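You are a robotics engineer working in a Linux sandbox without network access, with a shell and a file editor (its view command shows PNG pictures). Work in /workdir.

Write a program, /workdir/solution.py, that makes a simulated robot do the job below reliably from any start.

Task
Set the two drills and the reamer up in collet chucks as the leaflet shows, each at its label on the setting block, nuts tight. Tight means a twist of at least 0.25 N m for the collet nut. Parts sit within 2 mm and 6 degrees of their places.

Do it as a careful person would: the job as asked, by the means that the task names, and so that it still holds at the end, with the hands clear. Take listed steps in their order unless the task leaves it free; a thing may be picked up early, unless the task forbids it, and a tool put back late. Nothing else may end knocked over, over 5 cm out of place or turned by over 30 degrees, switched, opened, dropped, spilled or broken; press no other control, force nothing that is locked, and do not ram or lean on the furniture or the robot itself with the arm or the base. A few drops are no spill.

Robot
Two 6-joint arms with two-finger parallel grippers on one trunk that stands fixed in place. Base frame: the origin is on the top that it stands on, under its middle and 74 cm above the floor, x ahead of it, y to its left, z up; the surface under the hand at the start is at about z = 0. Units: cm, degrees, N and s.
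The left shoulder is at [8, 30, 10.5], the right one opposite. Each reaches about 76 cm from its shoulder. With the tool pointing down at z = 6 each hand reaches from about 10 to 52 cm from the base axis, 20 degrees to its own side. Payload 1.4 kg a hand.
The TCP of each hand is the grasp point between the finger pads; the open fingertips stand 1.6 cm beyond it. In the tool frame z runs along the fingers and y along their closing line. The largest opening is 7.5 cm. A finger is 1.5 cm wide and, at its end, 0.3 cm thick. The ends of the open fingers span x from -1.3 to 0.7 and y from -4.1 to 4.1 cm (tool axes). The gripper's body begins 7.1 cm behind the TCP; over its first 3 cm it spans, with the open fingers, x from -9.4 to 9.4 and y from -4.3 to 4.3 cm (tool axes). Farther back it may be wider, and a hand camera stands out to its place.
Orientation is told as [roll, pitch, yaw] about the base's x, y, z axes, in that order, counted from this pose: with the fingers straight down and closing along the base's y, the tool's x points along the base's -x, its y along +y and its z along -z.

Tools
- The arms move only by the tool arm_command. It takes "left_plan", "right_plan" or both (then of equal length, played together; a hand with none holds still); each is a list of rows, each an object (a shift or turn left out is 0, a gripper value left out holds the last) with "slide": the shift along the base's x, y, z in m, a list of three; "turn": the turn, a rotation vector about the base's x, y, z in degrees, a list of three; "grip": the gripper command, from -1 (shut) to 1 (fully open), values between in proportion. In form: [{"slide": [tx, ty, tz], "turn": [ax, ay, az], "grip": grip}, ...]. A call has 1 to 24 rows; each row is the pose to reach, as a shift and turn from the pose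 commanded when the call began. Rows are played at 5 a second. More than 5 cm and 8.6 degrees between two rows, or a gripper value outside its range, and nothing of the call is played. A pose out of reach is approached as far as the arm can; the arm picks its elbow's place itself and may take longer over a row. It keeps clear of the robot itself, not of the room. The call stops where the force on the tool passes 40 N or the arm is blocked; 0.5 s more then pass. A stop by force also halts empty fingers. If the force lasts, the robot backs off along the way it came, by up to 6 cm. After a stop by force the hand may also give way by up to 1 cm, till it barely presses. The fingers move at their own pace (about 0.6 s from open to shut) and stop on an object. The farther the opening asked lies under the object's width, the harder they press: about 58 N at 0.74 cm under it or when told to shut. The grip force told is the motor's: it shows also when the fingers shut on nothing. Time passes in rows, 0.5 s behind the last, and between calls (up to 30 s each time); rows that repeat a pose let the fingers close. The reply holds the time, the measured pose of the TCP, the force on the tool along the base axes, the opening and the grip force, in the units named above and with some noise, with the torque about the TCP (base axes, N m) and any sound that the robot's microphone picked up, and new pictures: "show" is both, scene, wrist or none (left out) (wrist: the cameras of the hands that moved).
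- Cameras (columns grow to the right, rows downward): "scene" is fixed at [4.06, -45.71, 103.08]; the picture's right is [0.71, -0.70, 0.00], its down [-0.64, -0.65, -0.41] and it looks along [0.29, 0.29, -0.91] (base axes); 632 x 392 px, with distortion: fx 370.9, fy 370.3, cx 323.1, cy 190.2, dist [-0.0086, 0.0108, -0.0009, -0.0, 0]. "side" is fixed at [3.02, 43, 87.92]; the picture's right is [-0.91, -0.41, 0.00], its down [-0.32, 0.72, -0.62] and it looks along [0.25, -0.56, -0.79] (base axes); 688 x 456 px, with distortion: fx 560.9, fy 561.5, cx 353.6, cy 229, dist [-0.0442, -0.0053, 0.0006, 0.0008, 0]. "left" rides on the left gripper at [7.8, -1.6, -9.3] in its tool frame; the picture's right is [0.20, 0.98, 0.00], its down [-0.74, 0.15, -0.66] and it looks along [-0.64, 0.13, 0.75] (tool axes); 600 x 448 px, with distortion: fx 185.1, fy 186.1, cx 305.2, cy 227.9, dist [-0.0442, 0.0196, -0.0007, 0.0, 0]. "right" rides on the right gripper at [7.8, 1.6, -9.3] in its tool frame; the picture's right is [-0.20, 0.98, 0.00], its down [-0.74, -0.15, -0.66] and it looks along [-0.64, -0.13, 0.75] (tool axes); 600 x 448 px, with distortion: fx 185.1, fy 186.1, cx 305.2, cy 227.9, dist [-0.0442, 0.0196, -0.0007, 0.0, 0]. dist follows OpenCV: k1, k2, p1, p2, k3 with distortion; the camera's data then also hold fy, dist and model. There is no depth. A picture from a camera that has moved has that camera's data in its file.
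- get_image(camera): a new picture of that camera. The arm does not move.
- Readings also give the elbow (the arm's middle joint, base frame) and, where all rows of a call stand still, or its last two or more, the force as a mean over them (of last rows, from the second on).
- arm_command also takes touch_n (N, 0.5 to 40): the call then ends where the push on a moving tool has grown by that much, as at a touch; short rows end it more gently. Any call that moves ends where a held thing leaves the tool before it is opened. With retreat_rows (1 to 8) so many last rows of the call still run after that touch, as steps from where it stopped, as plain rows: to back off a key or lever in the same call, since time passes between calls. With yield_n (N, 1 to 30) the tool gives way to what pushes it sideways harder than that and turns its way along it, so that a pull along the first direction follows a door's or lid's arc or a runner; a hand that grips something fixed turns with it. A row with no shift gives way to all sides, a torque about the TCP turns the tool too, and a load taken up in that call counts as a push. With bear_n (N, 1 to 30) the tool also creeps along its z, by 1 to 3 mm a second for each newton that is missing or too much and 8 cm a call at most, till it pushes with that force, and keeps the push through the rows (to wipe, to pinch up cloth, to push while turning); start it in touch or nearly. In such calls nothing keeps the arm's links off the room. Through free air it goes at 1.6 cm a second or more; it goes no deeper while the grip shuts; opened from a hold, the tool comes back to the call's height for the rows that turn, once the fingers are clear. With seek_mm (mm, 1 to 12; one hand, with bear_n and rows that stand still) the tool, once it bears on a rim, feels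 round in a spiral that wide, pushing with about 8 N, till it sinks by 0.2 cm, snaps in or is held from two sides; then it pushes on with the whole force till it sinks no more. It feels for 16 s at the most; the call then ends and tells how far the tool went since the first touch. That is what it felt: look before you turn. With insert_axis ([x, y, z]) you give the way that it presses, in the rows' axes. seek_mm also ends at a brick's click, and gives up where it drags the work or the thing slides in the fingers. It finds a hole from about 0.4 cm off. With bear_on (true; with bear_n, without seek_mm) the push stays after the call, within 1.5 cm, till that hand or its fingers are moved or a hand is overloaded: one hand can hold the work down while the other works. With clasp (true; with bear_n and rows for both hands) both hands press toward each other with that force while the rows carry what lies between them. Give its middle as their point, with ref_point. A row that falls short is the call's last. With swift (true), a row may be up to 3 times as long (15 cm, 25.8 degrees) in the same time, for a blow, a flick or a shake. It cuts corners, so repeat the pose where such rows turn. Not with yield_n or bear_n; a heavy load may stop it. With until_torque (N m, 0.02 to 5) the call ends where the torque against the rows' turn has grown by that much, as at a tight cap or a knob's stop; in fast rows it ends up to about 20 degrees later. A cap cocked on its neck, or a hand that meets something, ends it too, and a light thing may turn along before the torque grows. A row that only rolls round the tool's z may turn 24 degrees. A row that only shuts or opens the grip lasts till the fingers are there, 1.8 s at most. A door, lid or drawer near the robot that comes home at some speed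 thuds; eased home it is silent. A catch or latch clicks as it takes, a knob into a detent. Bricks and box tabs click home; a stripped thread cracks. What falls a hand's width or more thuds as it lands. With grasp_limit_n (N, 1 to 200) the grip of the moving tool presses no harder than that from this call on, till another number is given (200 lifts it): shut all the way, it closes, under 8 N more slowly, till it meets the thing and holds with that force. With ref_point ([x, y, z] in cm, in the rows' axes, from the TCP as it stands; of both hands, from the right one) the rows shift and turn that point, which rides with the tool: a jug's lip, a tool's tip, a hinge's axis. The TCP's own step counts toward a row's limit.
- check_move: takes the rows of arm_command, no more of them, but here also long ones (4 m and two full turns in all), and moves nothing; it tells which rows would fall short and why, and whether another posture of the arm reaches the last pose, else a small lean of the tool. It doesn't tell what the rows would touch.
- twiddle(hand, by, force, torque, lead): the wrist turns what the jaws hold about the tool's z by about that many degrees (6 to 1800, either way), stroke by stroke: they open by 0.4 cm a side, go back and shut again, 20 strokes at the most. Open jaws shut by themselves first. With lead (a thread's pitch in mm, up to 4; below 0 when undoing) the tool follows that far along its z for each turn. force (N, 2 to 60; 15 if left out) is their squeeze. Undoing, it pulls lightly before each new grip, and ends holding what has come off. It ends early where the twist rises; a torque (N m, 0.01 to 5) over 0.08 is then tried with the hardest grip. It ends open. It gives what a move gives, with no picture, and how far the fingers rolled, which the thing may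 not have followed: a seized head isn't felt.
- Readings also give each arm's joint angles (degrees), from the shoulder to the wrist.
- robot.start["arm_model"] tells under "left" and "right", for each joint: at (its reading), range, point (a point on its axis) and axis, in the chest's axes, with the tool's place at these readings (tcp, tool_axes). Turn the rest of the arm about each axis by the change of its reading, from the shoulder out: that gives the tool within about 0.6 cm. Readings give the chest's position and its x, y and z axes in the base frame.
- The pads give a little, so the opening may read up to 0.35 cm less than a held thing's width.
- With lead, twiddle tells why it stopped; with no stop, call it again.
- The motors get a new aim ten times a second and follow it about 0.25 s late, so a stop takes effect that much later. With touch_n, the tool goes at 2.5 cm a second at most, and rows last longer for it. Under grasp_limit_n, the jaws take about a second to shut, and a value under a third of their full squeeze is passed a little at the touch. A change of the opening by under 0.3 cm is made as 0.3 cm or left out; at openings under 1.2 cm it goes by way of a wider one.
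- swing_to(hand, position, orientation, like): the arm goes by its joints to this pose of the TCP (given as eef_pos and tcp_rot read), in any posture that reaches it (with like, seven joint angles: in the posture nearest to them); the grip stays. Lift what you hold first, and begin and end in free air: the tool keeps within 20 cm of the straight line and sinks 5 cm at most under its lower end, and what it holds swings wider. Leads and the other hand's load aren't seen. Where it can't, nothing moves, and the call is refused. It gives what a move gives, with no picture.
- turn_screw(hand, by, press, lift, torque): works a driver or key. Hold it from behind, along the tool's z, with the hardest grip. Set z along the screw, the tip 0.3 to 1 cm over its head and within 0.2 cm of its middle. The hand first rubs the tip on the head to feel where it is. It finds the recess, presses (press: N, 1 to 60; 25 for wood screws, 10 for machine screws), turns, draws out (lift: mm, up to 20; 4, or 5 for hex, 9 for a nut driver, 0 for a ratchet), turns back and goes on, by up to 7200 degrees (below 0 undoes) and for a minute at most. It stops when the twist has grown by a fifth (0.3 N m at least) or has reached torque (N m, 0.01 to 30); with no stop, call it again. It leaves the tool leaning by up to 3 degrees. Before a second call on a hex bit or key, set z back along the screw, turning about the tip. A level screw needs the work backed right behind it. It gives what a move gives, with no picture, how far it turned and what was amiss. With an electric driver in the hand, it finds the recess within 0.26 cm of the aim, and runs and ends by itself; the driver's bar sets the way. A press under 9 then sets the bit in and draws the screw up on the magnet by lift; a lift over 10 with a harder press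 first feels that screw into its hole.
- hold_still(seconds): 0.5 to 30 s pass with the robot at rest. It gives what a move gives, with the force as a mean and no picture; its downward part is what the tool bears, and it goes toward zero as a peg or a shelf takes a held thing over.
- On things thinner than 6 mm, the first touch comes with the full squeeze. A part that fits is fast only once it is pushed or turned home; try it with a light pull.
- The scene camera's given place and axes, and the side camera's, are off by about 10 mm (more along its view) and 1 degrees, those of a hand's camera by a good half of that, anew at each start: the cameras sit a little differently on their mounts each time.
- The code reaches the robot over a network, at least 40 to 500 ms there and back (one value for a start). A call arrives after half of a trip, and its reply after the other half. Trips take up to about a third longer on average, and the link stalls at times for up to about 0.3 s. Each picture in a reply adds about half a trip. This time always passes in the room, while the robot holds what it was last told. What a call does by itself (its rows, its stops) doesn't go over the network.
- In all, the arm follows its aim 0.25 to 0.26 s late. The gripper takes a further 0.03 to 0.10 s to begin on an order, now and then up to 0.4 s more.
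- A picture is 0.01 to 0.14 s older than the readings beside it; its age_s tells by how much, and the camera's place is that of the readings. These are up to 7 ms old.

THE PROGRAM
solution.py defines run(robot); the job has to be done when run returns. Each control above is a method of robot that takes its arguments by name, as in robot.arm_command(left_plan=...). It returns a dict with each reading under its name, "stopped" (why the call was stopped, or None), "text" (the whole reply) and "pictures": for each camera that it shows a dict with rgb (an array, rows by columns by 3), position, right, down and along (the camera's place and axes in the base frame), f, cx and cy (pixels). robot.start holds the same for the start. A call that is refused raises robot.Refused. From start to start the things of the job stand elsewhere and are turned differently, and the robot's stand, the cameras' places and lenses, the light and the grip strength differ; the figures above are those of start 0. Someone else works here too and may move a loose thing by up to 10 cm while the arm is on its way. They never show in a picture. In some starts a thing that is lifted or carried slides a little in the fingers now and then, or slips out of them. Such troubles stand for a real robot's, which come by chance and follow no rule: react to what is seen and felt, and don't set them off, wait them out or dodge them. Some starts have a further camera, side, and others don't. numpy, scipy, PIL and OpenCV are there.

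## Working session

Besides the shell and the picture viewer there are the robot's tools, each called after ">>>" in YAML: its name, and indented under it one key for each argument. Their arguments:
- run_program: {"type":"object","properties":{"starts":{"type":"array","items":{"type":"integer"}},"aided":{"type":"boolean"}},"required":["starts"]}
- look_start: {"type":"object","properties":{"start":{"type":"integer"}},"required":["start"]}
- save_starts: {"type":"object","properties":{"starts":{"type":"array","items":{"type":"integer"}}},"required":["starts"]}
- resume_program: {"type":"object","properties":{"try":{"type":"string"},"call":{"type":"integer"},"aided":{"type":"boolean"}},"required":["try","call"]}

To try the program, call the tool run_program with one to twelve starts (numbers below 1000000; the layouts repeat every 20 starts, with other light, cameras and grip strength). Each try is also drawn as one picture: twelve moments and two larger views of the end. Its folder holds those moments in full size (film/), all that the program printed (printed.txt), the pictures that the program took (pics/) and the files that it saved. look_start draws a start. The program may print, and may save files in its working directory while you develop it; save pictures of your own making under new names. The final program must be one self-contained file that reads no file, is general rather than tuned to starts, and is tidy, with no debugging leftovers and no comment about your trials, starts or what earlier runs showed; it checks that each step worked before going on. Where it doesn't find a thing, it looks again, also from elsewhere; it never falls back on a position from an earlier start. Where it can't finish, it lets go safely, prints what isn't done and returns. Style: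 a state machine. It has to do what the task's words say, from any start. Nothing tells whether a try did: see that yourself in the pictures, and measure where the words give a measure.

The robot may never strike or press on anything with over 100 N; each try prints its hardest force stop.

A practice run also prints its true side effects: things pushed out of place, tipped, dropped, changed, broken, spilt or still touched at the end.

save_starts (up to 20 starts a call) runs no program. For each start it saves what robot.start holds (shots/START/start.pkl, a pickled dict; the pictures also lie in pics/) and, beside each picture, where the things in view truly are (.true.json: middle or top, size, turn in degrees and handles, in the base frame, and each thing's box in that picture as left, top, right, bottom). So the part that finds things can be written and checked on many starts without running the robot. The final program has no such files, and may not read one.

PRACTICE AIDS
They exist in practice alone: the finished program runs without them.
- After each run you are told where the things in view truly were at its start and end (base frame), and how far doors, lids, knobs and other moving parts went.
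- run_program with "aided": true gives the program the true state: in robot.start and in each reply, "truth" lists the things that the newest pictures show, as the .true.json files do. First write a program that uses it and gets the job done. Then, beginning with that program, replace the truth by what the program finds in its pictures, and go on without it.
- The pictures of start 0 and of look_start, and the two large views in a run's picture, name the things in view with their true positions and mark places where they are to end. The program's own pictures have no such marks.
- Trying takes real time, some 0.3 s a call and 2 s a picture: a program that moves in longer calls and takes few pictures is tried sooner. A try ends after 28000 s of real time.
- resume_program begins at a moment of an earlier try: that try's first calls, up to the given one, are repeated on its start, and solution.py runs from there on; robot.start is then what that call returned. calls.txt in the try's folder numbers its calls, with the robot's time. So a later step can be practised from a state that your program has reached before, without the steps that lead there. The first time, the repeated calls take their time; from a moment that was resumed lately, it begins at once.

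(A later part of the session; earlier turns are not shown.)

```bash
mkdir -p /workdir/dev && cd /workdir/dev && cat > kin.py <<'EOF'
import numpy as np
from scipy.spatial.transform import Rotation as Rot
DOWN = np.diag([-1.0, 1.0, -1.0])
def rotv(v): return Rot.from_rotvec(np.asarray(v, float)).as_matrix()
def rvec(R): return Rot.from_matrix(R).as_rotvec()
def rx(d): return rotv([np.radians(d), 0, 0])
def ry(d): return rotv([0, np.radians(d), 0])
def rz(d): return rotv([0, 0, np.radians(d)])
def from_rpy(a): return rz(a[2]) @ ry(a[1]) @ rx(a[0]) @ DOWN
def to_rpy(R): return Rot.from_matrix(R @ DOWN.T).as_euler('xyz', degrees=True)
def fk_model(m, q, chest):
    R = np.eye(3); t = np.zeros(3)
    for i in range(7):
        ax = np.array(m['axis'][i], float)
        if not ax.any(): continue
        ax /= np.linalg.norm(ax)
        Ri = rotv(ax * np.radians(q[i] - m['at'][i])); p = np.array(m['point'][i])
        t = t + R @ (p - Ri @ p); R = R @ Ri
    return R @ np.array(m['tcp']) + t + chest, R @ np.array(m['tool_axes']).T
EOF
python3 -c "
from kin import *
import pickle
np.set_printoptions(precision=3,suppress=True)
for s in (0,1,2,18):
  d=pickle.load(open(f'../shots/{s}/start.pkl','rb'))
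  for h in ('left','right'):
    m=d['arm_model'][h]; ch=np.array(d['chest position'])
    q0=[0,0,0,90,90,90,0]
    R = np.eye(3); t = np.zeros(3); out=[]
    for i in range(7):
        ax = np.array(m['axis'][i], float)
        if not ax.any(): continue
        p = np.array(m['point'][i]); out.append((R@p+t+ch).round(2).tolist())
        Ri = rotv(ax/np.linalg.norm(ax) * np.radians(q0[i] - m['at'][i]))
        t = t + R @ (p - Ri @ p); R = R @ Ri
    p,R=fk_model(m,q0,ch)
    Rt=from_rpy(d[h+'_tcp_rot']); c=d['pictures'][h]
    print(s,h,out,p,to_rpy(R))
    print('    cam in tool',Rt.T@(c['position']-d[h+'_eef_pos']),(Rt.T@np.array([c['right'],c['down'],c['along']]).T).T.ravel())
"
```

```text
0 left [[6.0, 30.0, 6.38], [8.0, 30.0, 10.47], [8.0, 29.99, 36.87], [32.5, 29.99, 42.87], [36.44, 30.0, 35.47], [32.5, 29.99, 31.94]] [28.099 29.997 18.849] [-0.004 -0.     0.002]
    cam in tool [ 7.83  -1.639 -9.362] [ 0.202  0.979 -0.001 -0.739  0.152 -0.656 -0.642  0.134  0.754]
0 right [[6.0, -30.0, 6.38], [8.0, -30.0, 10.47], [8.0, -30.0, 36.87], [32.5, -30.0, 42.87], [36.45, -30.0, 35.47], [32.5, -29.99, 31.94]] [ 28.1   -29.996  18.844] [-0.003 -0.001  0.002]
    cam in tool [ 7.722  1.57  -9.362] [-0.204  0.979 -0.001 -0.738 -0.155 -0.656 -0.643 -0.133  0.754]
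1 left [[6.01, 29.98, 6.42], [8.01, 29.98, 10.51], [8.0, 29.98, 36.92], [32.51, 29.98, 42.91], [36.46, 29.98, 35.51], [32.51, 29.98, 31.98]] [28.108 29.978 18.882] [ 0.    -0.003  0.006]
    cam in tool [ 7.786 -1.663 -9.381] [ 0.202  0.979  0.    -0.739  0.153 -0.656 -0.642  0.132  0.755]
1 right [[6.01, -30.02, 6.42], [8.01, -30.02, 10.51], [8.0, -30.02, 36.92], [32.51, -30.01, 42.91], [36.46, -30.02, 35.51], [32.51, -30.01, 31.98]] [ 28.104 -30.015  18.883] [-0.005  0.003  0.009]
    cam in tool [ 7.707  1.584 -9.339] [-0.205  0.979  0.002 -0.739 -0.153 -0.656 -0.642 -0.135  0.755]
2 left [[6.01, 30.0, 6.39], [8.01, 30.0, 10.48], [8.01, 29.99, 36.88], [32.51, 30.0, 42.89], [36.46, 30.0, 35.48], [32.51, 30.0, 31.96]] [28.112 30.004 18.851] [0.004 0.    0.006]
    cam in tool [ 7.716 -1.553 -9.401] [ 0.202  0.979  0.    -0.738  0.153 -0.658 -0.644  0.133  0.753]
2 right [[6.01, -30.0, 6.39], [8.01, -30.0, 10.48], [8.01, -30.0, 36.88], [32.51, -30.0, 42.88], [36.46, -30.0, 35.49], [32.51, -30.0, 31.95]] [ 28.106 -29.996  18.854] [ 0.    -0.001 -0.001]
    cam in tool [ 7.784  1.613 -9.338] [-0.204  0.979 -0.001 -0.738 -0.154 -0.658 -0.644 -0.133  0.753]
18 left [[6.0, 29.99, 6.42], [8.0, 29.99, 10.51], [8.0, 29.99, 36.91], [32.5, 29.98, 42.91], [36.44, 29.98, 35.51], [32.49, 29.98, 31.98]] [28.099 29.988 18.879] [-0.003  0.008 -0.002]
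    cam in tool [ 7.834 -1.599 -9.386] [ 0.203  0.979 -0.001 -0.738  0.153 -0.657 -0.643  0.134  0.754]
18 right [[6.0, -30.01, 6.42], [8.0, -30.0, 10.51], [8.0, -30.01, 36.91], [32.5, -30.01, 42.91], [36.45, -30.01, 35.51], [32.5, -30.01, 31.98]] [ 28.103 -30.008  18.88 ] [ 0.002  0.01  -0.005]
    cam in tool [ 7.768  1.55  -9.348] [-0.203  0.979 -0.001 -0.739 -0.153 -0.656 -0.643 -0.133  0.754]
```

```bash
cd /workdir/dev && cat >> kin.py <<'EOF'

UPPER, FORE, FORE_UP, WRIST = 26.4, 24.5, 6.0, 7.4
TCP_FROM_WRIST = np.array([4.4, 0.0, 16.63])
SIDE = {'left': 1.0, 'right': -1.0}
LO = np.array([-148, -88, 2, -88, 2, -118.0]); HI = np.array([173, 118, 175, 88, 178, 118.0])
def fk(hand, q):
    s = SIDE[hand]
    R = rz(-s * q[0]); p = np.array([6, 30 * s, 10.5]) + R @ [2, 0, 0]
    pts = [p]
    R = R @ ry(q[1]); p = p + R @ [0, 0, UPPER]; pts.append(p)
    R = R @ ry(q[2] - 90); p = p + R @ [FORE, 0, FORE_UP]; pts.append(p)
    R = R @ ry(q[3] - 90); p = p + R @ [0, 0, -WRIST]; pts.append(p)
    R = R @ rx(s * (q[4] - 90)) @ rz(s * q[5]) @ DOWN
    return p + R @ TCP_FROM_WRIST, R, pts
def ik(hand, p, R):
    s = SIDE[hand]
    w = p - R @ TCP_FROM_WRIST - [6, 30 * s, 10.5]
    az = np.degrees(np.arctan2(w[1], w[0]))
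    M = rz(-az) @ R @ DOWN
    pitch = np.arctan2(M[0, 2], M[2, 2]); lean = -np.arcsin(np.clip(M[1, 2], -1, 1)); roll = np.arctan2(M[1, 0], M[1, 1])
    r = np.hypot(w[0], w[1]) - 2 + WRIST * np.sin(pitch); z = w[2] + WRIST * np.cos(pitch)
    L = np.hypot(FORE, FORE_UP); d = np.hypot(r, z)
    c = (d * d - UPPER ** 2 - L * L) / (2 * UPPER * L)
    if abs(c) > 1: return None
    bend = np.arccos(c)
    q2 = np.degrees(np.arctan2(r, z) - np.arctan2(L * np.sin(bend), UPPER + L * np.cos(bend)))
    q3 = np.degrees(bend + np.arctan2(FORE_UP, FORE))
    return np.array([-s * az, q2, q3, np.degrees(pitch) + 180 - q2 - q3, 90 + s * np.degrees(lean), s * np.degrees(roll)])
def margin(q): return -1e3 if q is None else min((q - LO).min(), (HI - q).min())
EOF
python3 -c "
from kin import *
import pickle
np.set_printoptions(precision=2,suppress=True,linewidth=200)
d=pickle.load(open(f'../shots/0/start.pkl','rb'))
rng=np.random.default_rng(0)
for h in ('left','right'):
  for k in range(3):
    q=rng.uniform([-60,-20,40,-40,30,-100],[60,60,140,80,150,100])
    p,R=fk_model(d['arm_model'][h],np.insert(q,2,0),np.array(d['chest position']))
    p2,R2,_=fk(h,q)
    print(p-p2,np.degrees(rvec(R@R2.T)),ik(h,p2,R2)-q)
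for tilt in (0,5,10,15,20,30,45,60):
  print('outward tilt',tilt)
  row=[]
  for r in range(10,70,4):
    zs=[z for z in np.arange(0,50,0.5) if margin(ik('right',np.array([6+r,-30,z]),ry(-tilt)@DOWN))>1]
    row.append(f'{r}:{min(zs):.0f}-{max(zs):.1f}' if zs else f'{r}:-')
  print('  ',' '.join(row))
"
```

```text
[-0.01 -0.01 -0.03] [ 0. -0. -0.] [ 0. -0.  0. -0. -0. -0.]
[ 0.01 -0.01 -0.03] [-0.  0.  0.] [ 0.  0. -0.  0. -0.  0.]
[-0.01 -0.   -0.02] [ 0. -0. -0.] [-0.  0.  0. -0.  0.  0.]
[ 0.01  0.   -0.03] [ 0. -0.  0.] [-0.  0. -0.  0.  0.  0.]
[-0.    0.   -0.03] [-0.   -0.    0.01] [-0. -0.  0.  0.  0. -0.]
[-0.    0.01 -0.03] [ 0. -0.  0.] [ 0. -0.  0. -0.  0.  0.]
outward tilt 0
   10:0-14.0 14:0-16.0 18:0-17.0 22:0-17.5 26:0-17.0 30:0-16.0 34:0-14.5 38:0-12.0 42:0-8.5 46:0-2.5 50:- 54:- 58:- 62:- 66:-
outward tilt 5
   10:0-15.0 14:0-17.0 18:0-18.5 22:0-19.0 26:0-19.0 30:0-18.5 34:0-17.0 38:0-15.0 42:0-12.0 46:0-7.5 50:- 54:- 58:- 62:- 66:-
outward tilt 10
   10:0-16.0 14:0-18.5 18:0-20.0 22:0-21.0 26:0-21.0 30:0-21.0 34:0-19.5 38:0-18.0 42:0-15.5 46:0-11.5 50:0-4.5 54:- 58:- 62:- 66:-
outward tilt 15
   10:0-17.5 14:0-20.0 18:0-22.0 22:0-23.0 26:0-23.5 30:0-23.0 34:0-22.0 38:0-20.5 42:0-18.5 46:0-15.0 50:0-9.0 54:- 58:- 62:- 66:-
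outward tilt 20
   10:0-18.5 14:0-21.5 18:0-23.5 22:0-25.0 26:0-25.5 30:0-25.5 34:0-24.5 38:0-23.5 42:0-21.5 46:0-18.0 50:0-13.5 54:0-5.5 58:- 62:- 66:-
outward tilt 30
   10:0-21.5 14:0-25.0 18:0-27.5 22:0-29.0 26:0-30.0 30:0-30.0 34:0-29.5 38:0-28.5 42:0-27.0 46:0-24.0 50:0-20.0 54:0-14.5 58:0-6.5 62:- 66:-
outward tilt 45
   10:6-28.0 14:0-32.0 18:0-34.5 22:0-36.0 26:0-37.0 30:0-37.5 34:0-37.0 38:0-36.0 42:0-34.5 46:0-32.0 50:0-29.0 54:0-25.0 58:0-20.0 62:0-13.5 66:0-2.5
outward tilt 60
   10:- 14:12-40.0 18:5-42.5 22:4-43.5 26:2-44.5 30:0-44.5 34:0-44.0 38:0-43.0 42:0-41.5 46:0-39.5 50:0-37.0 54:0-34.0 58:0-30.0 62:0-25.5 66:0-19.0
```

```bash
cd /workdir/dev && cat > harness.py <<'EOF'
import pickle, time
class Rec:
    def __init__(self, robot):
        self._r = robot; self.log = [('start', {}, robot.start)]; self.start = robot.start; self.Refused = robot.Refused
    def __getattr__(self, name):
        f = getattr(self._r, name)
        def call(**kw):
            out = f(**kw); self.log.append((name, kw, out)); return out
        return call
    def save(self):
        pickle.dump(self.log, open('log.pkl', 'wb'))
class XArm:
    def __init__(self, robot, hand):
        self.r = robot; self.h = hand; self.read(robot.start); self.cp, self.cR = self.p.copy(), self.R.copy(); self.g = 1.0
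    def read(self, o):
        self.o = o; self.p = np.array(o[self.h + '_eef_pos']); self.R = from_rpy(o[self.h + '_tcp_rot']); self.w = o[self.h + '_width']
        self.F = np.array(o[self.h + '_contact_force']); self.T = np.array(o[self.h + '_wrist_torque'])
    def rows(self, poses, grip=None, **kw):
        rows = [{'slide': ((p - self.cp) / 100).tolist(), 'turn': np.degrees(rvec(R @ self.cR.T)).tolist()} for p, R in poses]
        if grip is not None:
            self.g = grip
            for r in rows: r['grip'] = grip
        o = self.r.arm_command(**{self.h + '_plan': rows}, **kw); self.read(o)
        self.cp, self.cR = poses[-1][0].copy(), poses[-1][1].copy()
        if o['stopped']:
            print('STOPPED', o['stopped']); self.cp, self.cR = self.p.copy(), self.R.copy()
        return o
    def go(self, p, R=None, grip=None, step=3.0, hold=0, **kw):
        p = np.array(p, float); R = self.cR if R is None else R
        v = rvec(R @ self.cR.T)
        n = int(max(1, np.ceil(np.linalg.norm(p - self.cp) / step), np.ceil(np.degrees(np.linalg.norm(v)) / 8)))
        poses = [(self.cp + (p - self.cp) * (i / n), rotv(v * i / n) @ self.cR) for i in range(1, n + 1)] + [(p, R)] * hold
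        m = min(margin(ik(self.h, *x)) for x in poses)
        if m < 0: print('WARN margin', m)
        show = kw.pop('show', None)
        while poses:
            part, poses = poses[:24], poses[24:]
            o = self.rows(part, grip, **kw, **({'show': show} if show and not poses else {}))
            if o['stopped']: break
        print(len(self.r.log) - 1, self.h, 't', o['time'], 'cmd', p.round(2), 'err', (self.p - p).round(2), np.degrees(rvec(self.R @ R.T)).round(1), 'F', self.F, 'T', self.T, 'w', self.w)
        return o
def radial(hand, p, tilt=0, yaw=0, lean=0):
    az = np.degrees(np.arctan2(p[1] - 30 * SIDE[hand], p[0] - 6))
    return rz(az) @ ry(-tilt) @ rx(lean) @ rz(yaw) @ DOWN
def run(robot):
    np.set_printoptions(precision=2, suppress=True, linewidth=200)
    r = Rec(robot)
    try: main(r)
    finally: r.save()
EOF
cat > e1.py <<'EOF'
def main(r):
    L, R = XArm(r, 'left'), XArm(r, 'right')
    o = R.go(R.cp, hold=2); print(o['text']); print(o.keys())
    def view(A, p, tilt=0, yaw=0, lean=0, grip=None, show='wrist'):
        return A.go(p, radial(A.h, p, tilt, yaw, lean), grip=grip, hold=2, show=show)
    view(R, [22, -48, 16]); view(R, [21, -44, 7]); view(R, [24, -48, 9]); view(R, [34, -48, 17], 10); view(R, [34, -48, 10], 0)
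    view(R, [28, -40, 16]); view(R, [30, -28, 15]); view(R, [31, -20, 14]); view(R, [31, -20, 9]); view(R, [29, -13, 9]); view(R, [29, -20, 14], 0, 60); view(R, [29, -20, 14], 0, -60)
    view(R, [40, -20, 25], 35); view(R, [45, -15, 20], 35); view(R, [45, -30, 20], 35)
    view(R, [34, -10, 14], 10); view(R, [36, -8, 8], 0)
    for g in (0.5, 0, -0.5, -1, 1): view(R, [34, -10, 14], 10, grip=g)
    view(R, [22, -48, 16])
    view(L, [42, 20, 16], 15); view(L, [44, 19.5, 12], 15); view(L, [42, 20, 16], 15);  view(L, [26.6, 11.8, 12]); view(L, [26.6, 11.8, 4.5]); view(L, [26.6, 11.8, 12])
    o = view(L, [20, 40, 16], show='both'); print(o['text'])
EOF
cat kin.py harness.py e1.py > ../solution.py
```

```text
(no output)
```

>>> run_program:
  starts: [0]
  aided: true

```text
start 0: the program ran to its end; ended at 63 s after 31 calls; force stops 0; side effects: none; picture: runs/003_start0/film.png
truly, at the start (base frame, cm): collet chuck middle [46.1, 18.6, 5.1], turned -111.0 degrees; large collet middle [19.3, -49.2, 1.8], turned 59.0 degrees; spot drill middle [43.9, -54.8, 5.7], turned -80.0 degrees; collet chuck middle [52.5, 0.5, 2.4], turned 78.0 degrees; small collet middle [19.4, -56.2, 1.8], turned 115.0 degrees; twist drill middle [41.8, -42.6, 5.7], turned -80.0 degrees; collet chuck middle [37.5, -6.8, 2.4], turned 38.0 degrees; medium collet middle [13.9, -41.8, 1.8], turned -141.0 degrees; reamer middle [42.9, -48.7, 5.7], turned -80.0 degrees; collet nut middle [12.4, 9.1, 1.3], turned 178.0 degrees; collet nut middle [26.6, 11.8, 1.3], turned -85.0 degrees; collet nut middle [14.7, -4.7, 1.3], turned 28.0 degrees; chuck stand middle [43.3, 11.4, 2.3], turned -111.0 degrees; drill stand middle [39.9, -49.2, 1.7], turned -80.0 degrees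; safety goggles middle [64.0, 35.0, 3.7], turned -70.0 degrees; notebook middle [61.0, -68.0, 0.7], turned -102.0 degrees
truly, at the end (base frame, cm): collet chuck middle [46.1, 18.6, 5.1], turned -111.0 degrees; large collet middle [19.3, -49.2, 1.8], turned 59.0 degrees; spot drill middle [43.9, -54.8, 5.7], turned -80.0 degrees; collet chuck middle [52.5, 0.5, 2.4], turned 78.0 degrees; small collet middle [19.4, -56.2, 1.8], turned 115.0 degrees; twist drill middle [41.8, -42.6, 5.7], turned -80.0 degrees; collet chuck middle [37.5, -6.8, 2.4], turned 38.0 degrees; medium collet middle [13.9, -41.8, 1.8], turned -141.0 degrees; reamer middle [42.9, -48.7, 5.7], turned -80.0 degrees; collet nut middle [12.4, 9.1, 1.3], turned 178.0 degrees; collet nut middle [26.6, 11.8, 1.3], turned -85.0 degrees; collet nut middle [14.7, -4.7, 1.3], turned 28.0 degrees; drill stand middle [39.9, -49.2, 1.7], turned -80.0 degrees; chuck stand middle [43.3, 11.4, 2.3], turned -111.0 degrees; safety goggles middle [64.0, 35.0, 3.7], turned -70.0 degrees
 [0.15 0.   0.01] [ 0.   0.  -0.3] F [ 0.2 -0.3  0.7] T [-0.02  0.    0.02] w 7.49
19 right t 38.8 cmd [ 34. -10.  14.] err [ 0.09  0.04 -0.11] [ 0. -0. -0.] F [1.2 0.6 0.4] T [-0.04 -0.01  0.02] w 5.59
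20 right t 40.3 cmd [ 34. -10.  14.] err [ 0.12  0.05 -0.04] [-0.  -0.   0.1] F [-1.2 -0.5  0.3] T [ 0.03 -0.01 -0.01] w 3.8
21 right t 41.8 cmd [ 34. -10.  14.] err [ 0.12  0.05 -0.04] [-0.  -0.   0.1] F [ 0.6 -0.9  0.5] T [ 0.    0.01 -0.03] w 1.9
22 right t 43.3 cmd [ 34. -10.  14.] err [ 0.12  0.05 -0.04] [-0.  -0.   0.1] F [ 0.1  0.2 -0.8] T [ 0.01 -0.02 -0.01] w 0.0
23 right t 45.0 cmd [ 34. -10.  14.] err [ 0.12  0.05 -0.04] [-0.  -0.   0.1] F [0.  1.4 0.5] T [0.02 0.02 0.04] w 7.49
24 right t 48.9 cmd [ 22. -48.  16.] err [ 0.15 -0.08  0.13] [ 0.   0.  -0.2] F [-1.   0.9 -0.7] T [ 0.    0.   -0.01] w 7.49
25 left t 50.8 cmd [42. 20. 16.] err [ 0.    0.07 -0.19] [-0.3  0.4  0.1] F [ 1.3 -0.6  0.7] T [ 0.02  0.02 -0.01] w 7.49
26 left t 52.3 cmd [44.  19.5 12. ] err [ 0.04  0.02 -0.17] [-0.3  0.2  0.1] F [ 0.5 -0.2  0. ] T [-0.03  0.    0.  ] w 7.49
27 left t 53.8 cmd [42. 20. 16.] err [ 0.16  0.   -0.12] [-0.2  0.3 -0.1] F [ 0.4  0.4 -0.3] T [ 0.    0.   -0.03] w 7.49
28 left t 56.1 cmd [26.6 11.8 12. ] err [ 0.01 -0.08 -0.08] [-0.1 -0.1 -0. ] F [ 0.4 -0.6 -0.1] T [-0.06 -0.01  0.02] w 7.49
29 left t 57.8 cmd [26.6 11.8  4.5] err [-0.11 -0.01  0.08] [-0.1 -0.2  0.2] F [ 0.2 -0.3  1.1] T [0.01 0.   0.  ] w 7.49
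30 left t 59.5 cmd [26.6 11.8 12. ] err [-0.13 -0.14 -0.23] [0.  0.  0.1] F [ 1.1 -0.2 -0.9] T [ 0.   -0.01 -0.01] w 7.49
31 left t 62.6 cmd [20. 40. 16.] err [-0.16  0.08 -0.01] [ 0.3  0.1 -0. ] F [-1.  -0.2 -0.3] T [ 0.02 -0.03  0.01] w 7.49
time: 62.6
left_eef_pos: [19.84, 40.08, 15.99]
left_tcp_rot: [0.3, -0.1, 35.5]
left_contact_force: [-1.0, -0.2, -0.3]
left_mean force: [-0.98, -0.05, -1.02]
left_wrist_torque: [0.02, -0.03, 0.01]
left_width: 7.49
left_grip_force: 0.0
left_joint angles: [-35.7, -12.0, 0.0, 107.3, 84.6, 90.3, -0.2]
left_elbow: [3.2, 28.0, 36.31]
right_eef_pos: [22.18, -48.09, 16.15]
right_tcp_rot: [0.0, 0.0, -48.6]
right_contact_force: [-0.3, -0.6, -0.6]
right_mean force: [-0.01, 0.28, -0.19]
right_wrist_torque: [-0.02, 0.04, 0.0]
right_width: 7.49
right_grip_force: 0.0
right_joint angles: [-48.3, 3.6, 0.0, 92.6, 83.8, 90.0, 0.3]
right_elbow: [8.4, -32.71, 36.89]
left joints allow a turn about the tool's z of: [100.0, -100.0]
chest position: [-0.0, 0.0, 10.47]
chest axes: [[1.0, 0.0, 0.0], [0.0, 1.0, 0.0], [0.0, 0.0, 1.0]]
```

```bash
cd /workdir; ls runs/003_start0 runs/003_start0/pics | head -30; head -50 runs/003_start0/printed.txt; head -c 1500 runs/003_start0/calls.txt; cat > dev/mos.py <<'EOF'
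import sys,pickle,cv2,numpy as np,glob
def load(run):
    d=glob.glob(f'/workdir/runs/{run}*')[0]
    return pickle.load(open(glob.glob(d+'/**/log.pkl',recursive=True)[0],'rb'))
def pics(log):
    return {(i,c):p for i,(n,k,o) in enumerate(log) for c,p in (o.get('pictures') or {}).items()}
def sheet(ims,cols,out):
    h=max(i.shape[0] for i in ims); w=max(i.shape[1] for i in ims)
    ims=[cv2.copyMakeBorder(i,0,h-i.shape[0],0,w-i.shape[1],0) for i in ims]
    while len(ims)%cols: ims.append(ims[0]*0)
    cv2.imwrite(out,np.vstack([np.hstack(ims[i:i+cols]) for i in range(0,len(ims),cols)]))
if __name__=='__main__':
    P=pics(load(sys.argv[1])); cols=int(sys.argv[2]); k=float(sys.argv[3]); ims=[]
    for a in sys.argv[4:]:
        f=a.split(':'); i=int(f[0].rstrip('lrsd')); cam={'l':'left','r':'right','s':'scene','d':'side'}.get(f[0][-1])
        p=[v for (j,c),v in P.items() if j==i and (cam is None or c==cam)][0]
        im=p['rgb'][:,:,::-1].copy()
        if len(f)>1: x0,y0,x1,y1=map(int,f[1].split(',')); im=im[y0:y1,x0:x1]
        kk=float(f[2]) if len(f)>2 else k
        im=cv2.resize(im,None,fx=kk,fy=kk,interpolation=cv2.INTER_CUBIC if kk>1 else cv2.INTER_AREA); cv2.putText(im,f[0],(3,18),0,0.6,(0,255,255),2); ims.append(im)
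    sheet(ims,cols,'/workdir/v/o.png')
EOF
python3 dev/mos.py 003 2 1 3 4 6 9 10 11
```

```text
runs/003_start0:
calls.txt
film
film.png
log.pkl
pics
printed.txt
solution.py

runs/003_start0/pics:
000_left.json
000_left.png
000_right.json
000_right.png
000_scene.json
000_scene.png
000_side.json
000_side.png
002_right.json
002_right.png
003_right.json
003_right.png
005_right.json
005_right.png
006_right.json
006_right.png
007_right.json
007_right.png
009_right.json
009_right.png
1 right t 1.2 cmd [ 22.24 -50.67  13.06] err [-0.01 -0.01  0.  ] [0. 0. 0.] F [-0.2 -0.9 -0.1] T [0.02 0.   0.02] w 7.49
time: 1.2
left_eef_pos: [39.87, 29.77, 13.17]
left_tcp_rot: [-0.2, -0.2, 0.1]
left_contact_force: [-0.8, -0.8, -0.4]
left_mean force: [0.13, -0.12, 0.23]
left_wrist_torque: [-0.04, 0.0, 0.02]
left_width: 7.49
left_grip_force: 0.0
left_joint angles: [0.2, 24.9, 0.0, 72.6, 82.3, 89.8, 0.3]
left_elbow: [19.11, 29.89, 34.52]
right_eef_pos: [22.23, -50.68, 13.06]
right_tcp_rot: [-0.2, 0.1, -0.2]
right_contact_force: [-0.2, -0.9, -0.1]
right_mean force: [0.36, 0.16, 0.29]
right_wrist_torque: [0.02, 0.0, 0.02]
right_width: 7.49
right_grip_force: 0.0
right_joint angles: [-44.9, 4.2, 0.0, 98.9, 76.8, 90.2, -44.7]
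right_elbow: [8.79, -32.8, 36.79]
right joints allow a turn about the tool's z of: [170.0, -70.0]
chest position: [-0.0, 0.0, 10.47]
chest axes: [[1.0, 0.0, 0.0], [0.0, 1.0, 0.0], [0.0, 0.0, 1.0]]
dict_keys(['stopped', 'text', 'time', 'left_eef_pos', 'left_tcp_rot', 'left_contact_force', 'left_mean force', 'left_wrist_torque', 'left_width', 'left_grip_force', 'left_joint angles', 'left_elbow', 'right_eef_pos', 'right_tcp_rot', 'right_contact_force', 'right_mean force', 'right_wrist_torque', 'right_width', 'right_grip_force', 'right_joint angles', 'right_elbow', "right joints allow a turn about the tool's z of", 'chest position', 'chest axes', 'truth', 'pictures'])
2 right t 3.6 cmd [ 22. -48.  16.] err [ 0.07  0.02 -0.05] [-0.3  0.   0.1] F [ 0.6 -0.4 -1.1] T [ 0.   -0.02  0.01] w 7.49
3 right t 5.5 cmd [ 21. -44.   7.] err [-0.06  0.15 -0.03] [-0.1  0.1 -0.1] F [ 0.3 -0.5  0.9] T [-0.03  0.01  0.01] w 7.49
4 right t 7.0 cmd [ 24. -48.   9.] err [ 0.06 -0.01 -0.04] [-0.3 -0.   0.2] F [-1.4  1.  -0.8] T [-0.05 -0.01  0.03] w 7.49
5 right t 9.1 cmd [ 34. -48.  17.] err [ 0.01 -0.07  0.14] [-0.3 -0.1  0. ] F [-1.2  0.2 -1.1] T [-0.02 -0.05  0.02] w 7.49
6 right t 10.8 cmd [ 34. -48.  10.] err [-0.07 -0.1   0.13] [ 0.  -0.1 -0.1] F [-1.   0.4  0.1] T [ 0.02 -0.04  0.01] w 7.49
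7 right t 12.7 cmd [ 28. -40.  16.] err [ 0.05 -0.08 -0.17] [-0.3 -0.2  0. ] F [0.4 0.5 0.8] T [-0.04  0.01  0.01] w 7.49
8 right t 14.8 cmd [ 30. -28.  15.] err [-0.19  0.06  0.05] [0.2 0.1 0. ] F [-0.4  0.  -0.4] T [-0.01 -0.01  0.02] w 7.49
9 right t 16.5 cmd [ 31. -20.  14.] err [-0.11  0.08  0.07] [-0.   0.1  0.1] F [ 0.1 -0.2 -1. ] T [0.02 0.03 0.03] w 7.49
10 right t 18.1 cmd [ 31. -20.   9.] err [-0.07  0.05  0.02] [ 0.  0. -0.] F [-0.5  0.   1.2] T [ 0.03 -0.01  0.  ] w 7.49
11 right t 19.8 cmd [ 29. -13.   9.] err [-0.16  0.01 -0.02] [ 0.3 -0.1 -0.1] F [-1.1 -0.6 -0.8] T [ 0.02 -0.02  0.03] w 7.49
12 right t 22.1 cmd [ 29. -20.  14.] err [0.07 0.06 0.03] [ 0.2 -0.2 -0.3] F [1.2 1.1 0.7] T [0.01 0.   0.05] w 7.49
13 right t 26.1 cmd [ 29. -20.  14.] err [0.09 0.03 0.04] [-0.1  0.1  0.3] F [ 0.8  0.1 -0.5] T [0.   0.02 0.  ] w 7.49
14 right t 28.9 cmd [ 40. -20.  25.] err [-0.07  0.08 -0.11] [-0.4  0.1  0.1] F [ 0.2  0.7 -0.8] T [0.   0.02 0.01] w 7.49
15 right t 30.6 cmd [ 45. -15.  20.] err [-0.13 -0.06  0.07] [-0.1  0.2 -0.1] F [ 0.5 -0.4 -0.9] T [-0.01  0.03 -0.02] w 7.49
16 right t 32.7 cmd [ 45. -30.  20.] err [ 0.08 -0.05  0.22] [-0.2 -0.1 -0.2] F [-0.1  0.4 -0.8] T [-0.04 -0.01 -0.01] w 7.49
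17 right t 35.4 cmd [ 34. -10.  14.] err [0.06 0.15 0.18] [-0.1 -0.3  0.1] F [-1.7 -1.2 -0.9] T [ 0.   -0.01  0.02] w 7.49
18 right t 37.1 cmd [36. -8.  8.] err [0.15 0.   0.01] [ 0.   0.  -0.3] F [ 0.2 -0.3  0.7] T [-0.02  0.    0.02] w 7.49
19 right t 38.8 cmd [ 34. -10.  14.] err [ 0.09  0.04 -0.11] [ 0. -0. -0.] F [1.2 0.6 0.4] T [-0.04 -0.01  0.02] w 5.59
20 right t 40.3 cmd [ 34. -10.  14.] err [ 0.12  0.05 -0.04] [-0.  -0.   0.1] F [-1.2 -0.5  0.3] T [ 0.03 -0.01 -0.01] w 3.8
21 right t 41.8 cmd [ 34. -10.  14.] err [ 0.12  0.05 -0.04] [-0.  -0.   0.1] F [ 0.6 -0.9  0.5] T [ 0.    0.01 -0.03] w 1.9
22 right t 43.3 cmd [ 34. -10.  14.] err [ 0.12  0.05 -0.04] [-0.  -0.   0.1] F [ 0.1  0.2 -0.8] T [ 0.01 -0.02 -0.01] w 0.0
23 right t 45.0 cmd [ 34. -10.  14.] err [ 0.12  0.05 -0.04] [-0.  -0.   0.1] F [0.  1.4 0.5] T [0.02 0.02 0.04] w 7.49
24 right t 48.9 cmd [ 22. -48.  16.] err [ 0.15 -0.08  0.13] [ 0.   0.  -0.2] F [-1.   0.9 -0.7] T [ 0.    0.   -0.01] w 7.49
25 left t 50.8 cmd [42. 20. 16.] err [ 0.    0.07 -0.19] [-0.3  0.4  0.1] F [ 1.3 -0.6  0.7] T [ 0.02  0.02 -0.01] w 7.49
26 left t 52.3 cmd [44.  19.5 12. ] err [ 0.04  0.02 -0.17] [-0.3  0.2  0.1] F [ 0.5 -0.2  0. ] T [-0.03  0.    0.  ] w 7.49
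27 left t 53.8 cmd [42. 20. 16.] err [ 0.16  0.   -0.12] [-0.2  0.3 -0.1] F [ 0.4  0.4 -0.3] T [ 0.    0.   -0.03] w 7.49
1 1.2 s arm_command
2 3.6 s arm_command
3 5.5 s arm_command
4 7.0 s arm_command
5 9.1 s arm_command
6 10.8 s arm_command
7 12.7 s arm_command
8 14.8 s arm_command
9 16.5 s arm_command
10 18.1 s arm_command
11 19.8 s arm_command
12 22.1 s arm_command
13 26.1 s arm_command
14 28.9 s arm_command
15 30.6 s arm_command
16 32.7 s arm_command
17 35.4 s arm_command
18 37.1 s arm_command
19 38.8 s arm_command
20 40.3 s arm_command
21 41.8 s arm_command
22 43.3 s arm_command
23 45.0 s arm_command
24 48.9 s arm_command
25 50.8 s arm_command
26 52.3 s arm_command
27 53.8 s arm_command
28 56.1 s arm_command
29 57.8 s arm_command
30 59.5 s arm_command
31 62.6 s arm_command
```

View /workdir/v/o.png

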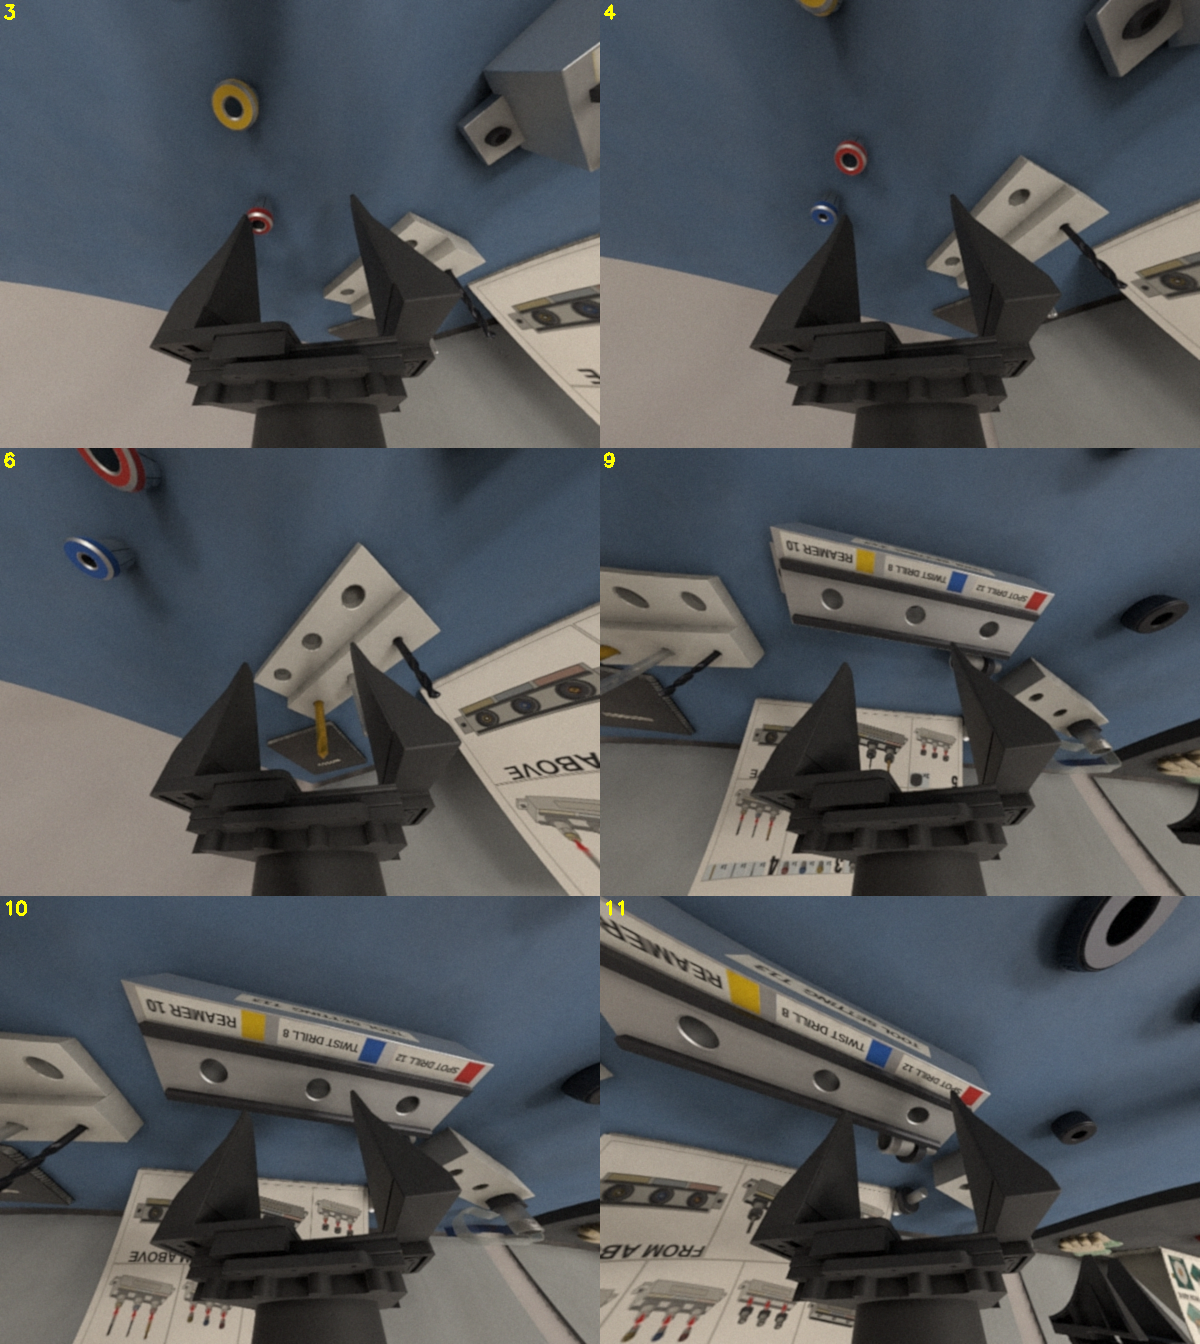

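```bash
cd /workdir; python3 dev/mos.py 003 2 3 18:200,120,400,270 26:200,140,400,290 29:200,130,400,280 22:200,170,400,320 9:560,0,600,10 | true;  python3 dev/mos.py 003 2 3 18:200,120,400,270 26:200,140,400,290 29:200,130,400,280 22:200,170,400,320; cp v/o.png v/o2.png; python3 - <<'EOF'
import sys; sys.path.insert(0,'/workdir/dev')
from mos import *
P=pics(load('003'))
sheet([cv2.resize(P[(i,'right')]['rgb'][::-1,::-1,::-1],None,fx=1.3,fy=1.3) for i in (15,16)],2,'/workdir/v/o.png')
EOF
```

```text
(no output)
```

View /workdir/v/o2.png

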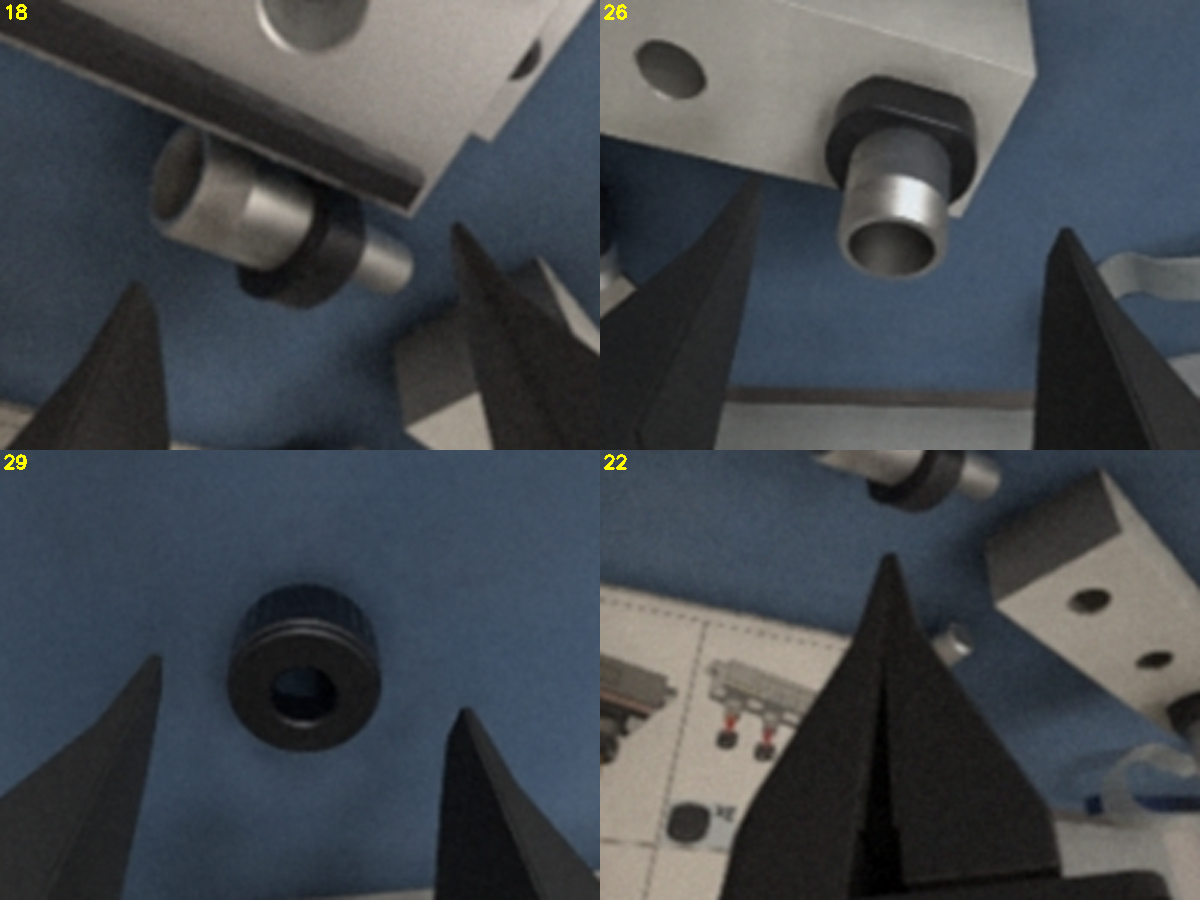

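View /workdir/v/o.png

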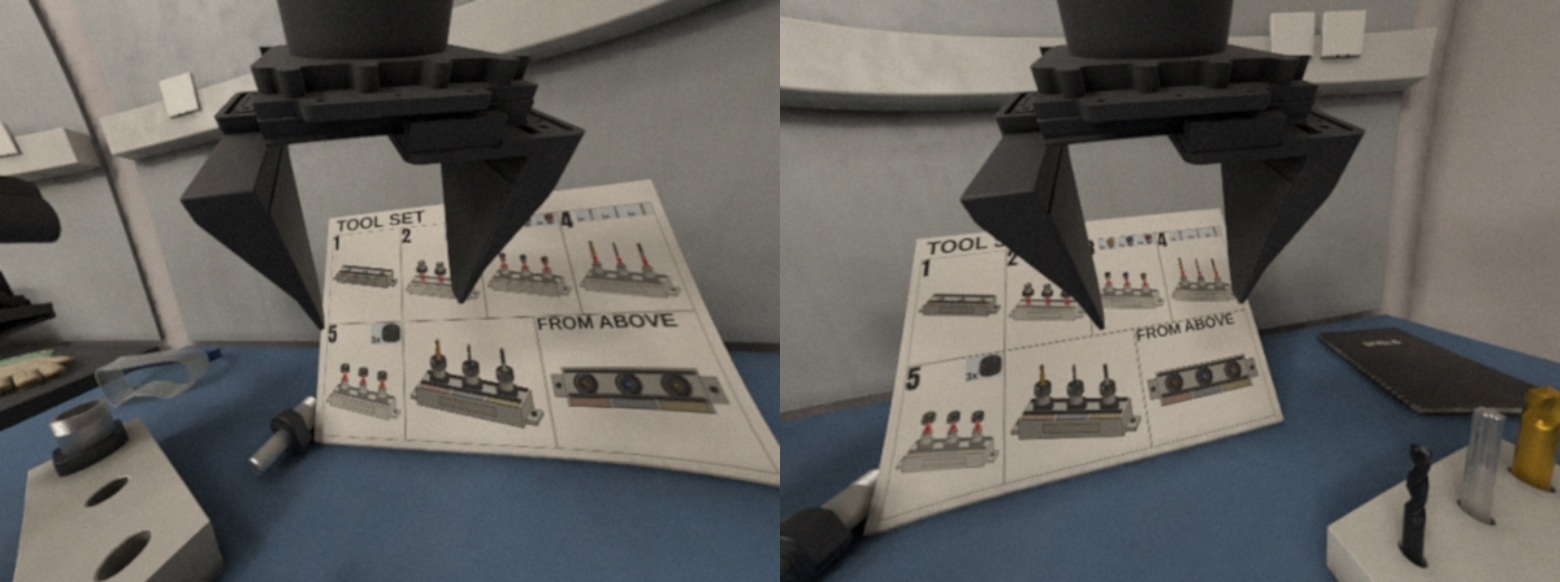

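```bash
cd /workdir; python3 dev/mos.py 003 1 3.2 10:100,60,520,250 12:130,30,550,260
```

```text
(no output)
```

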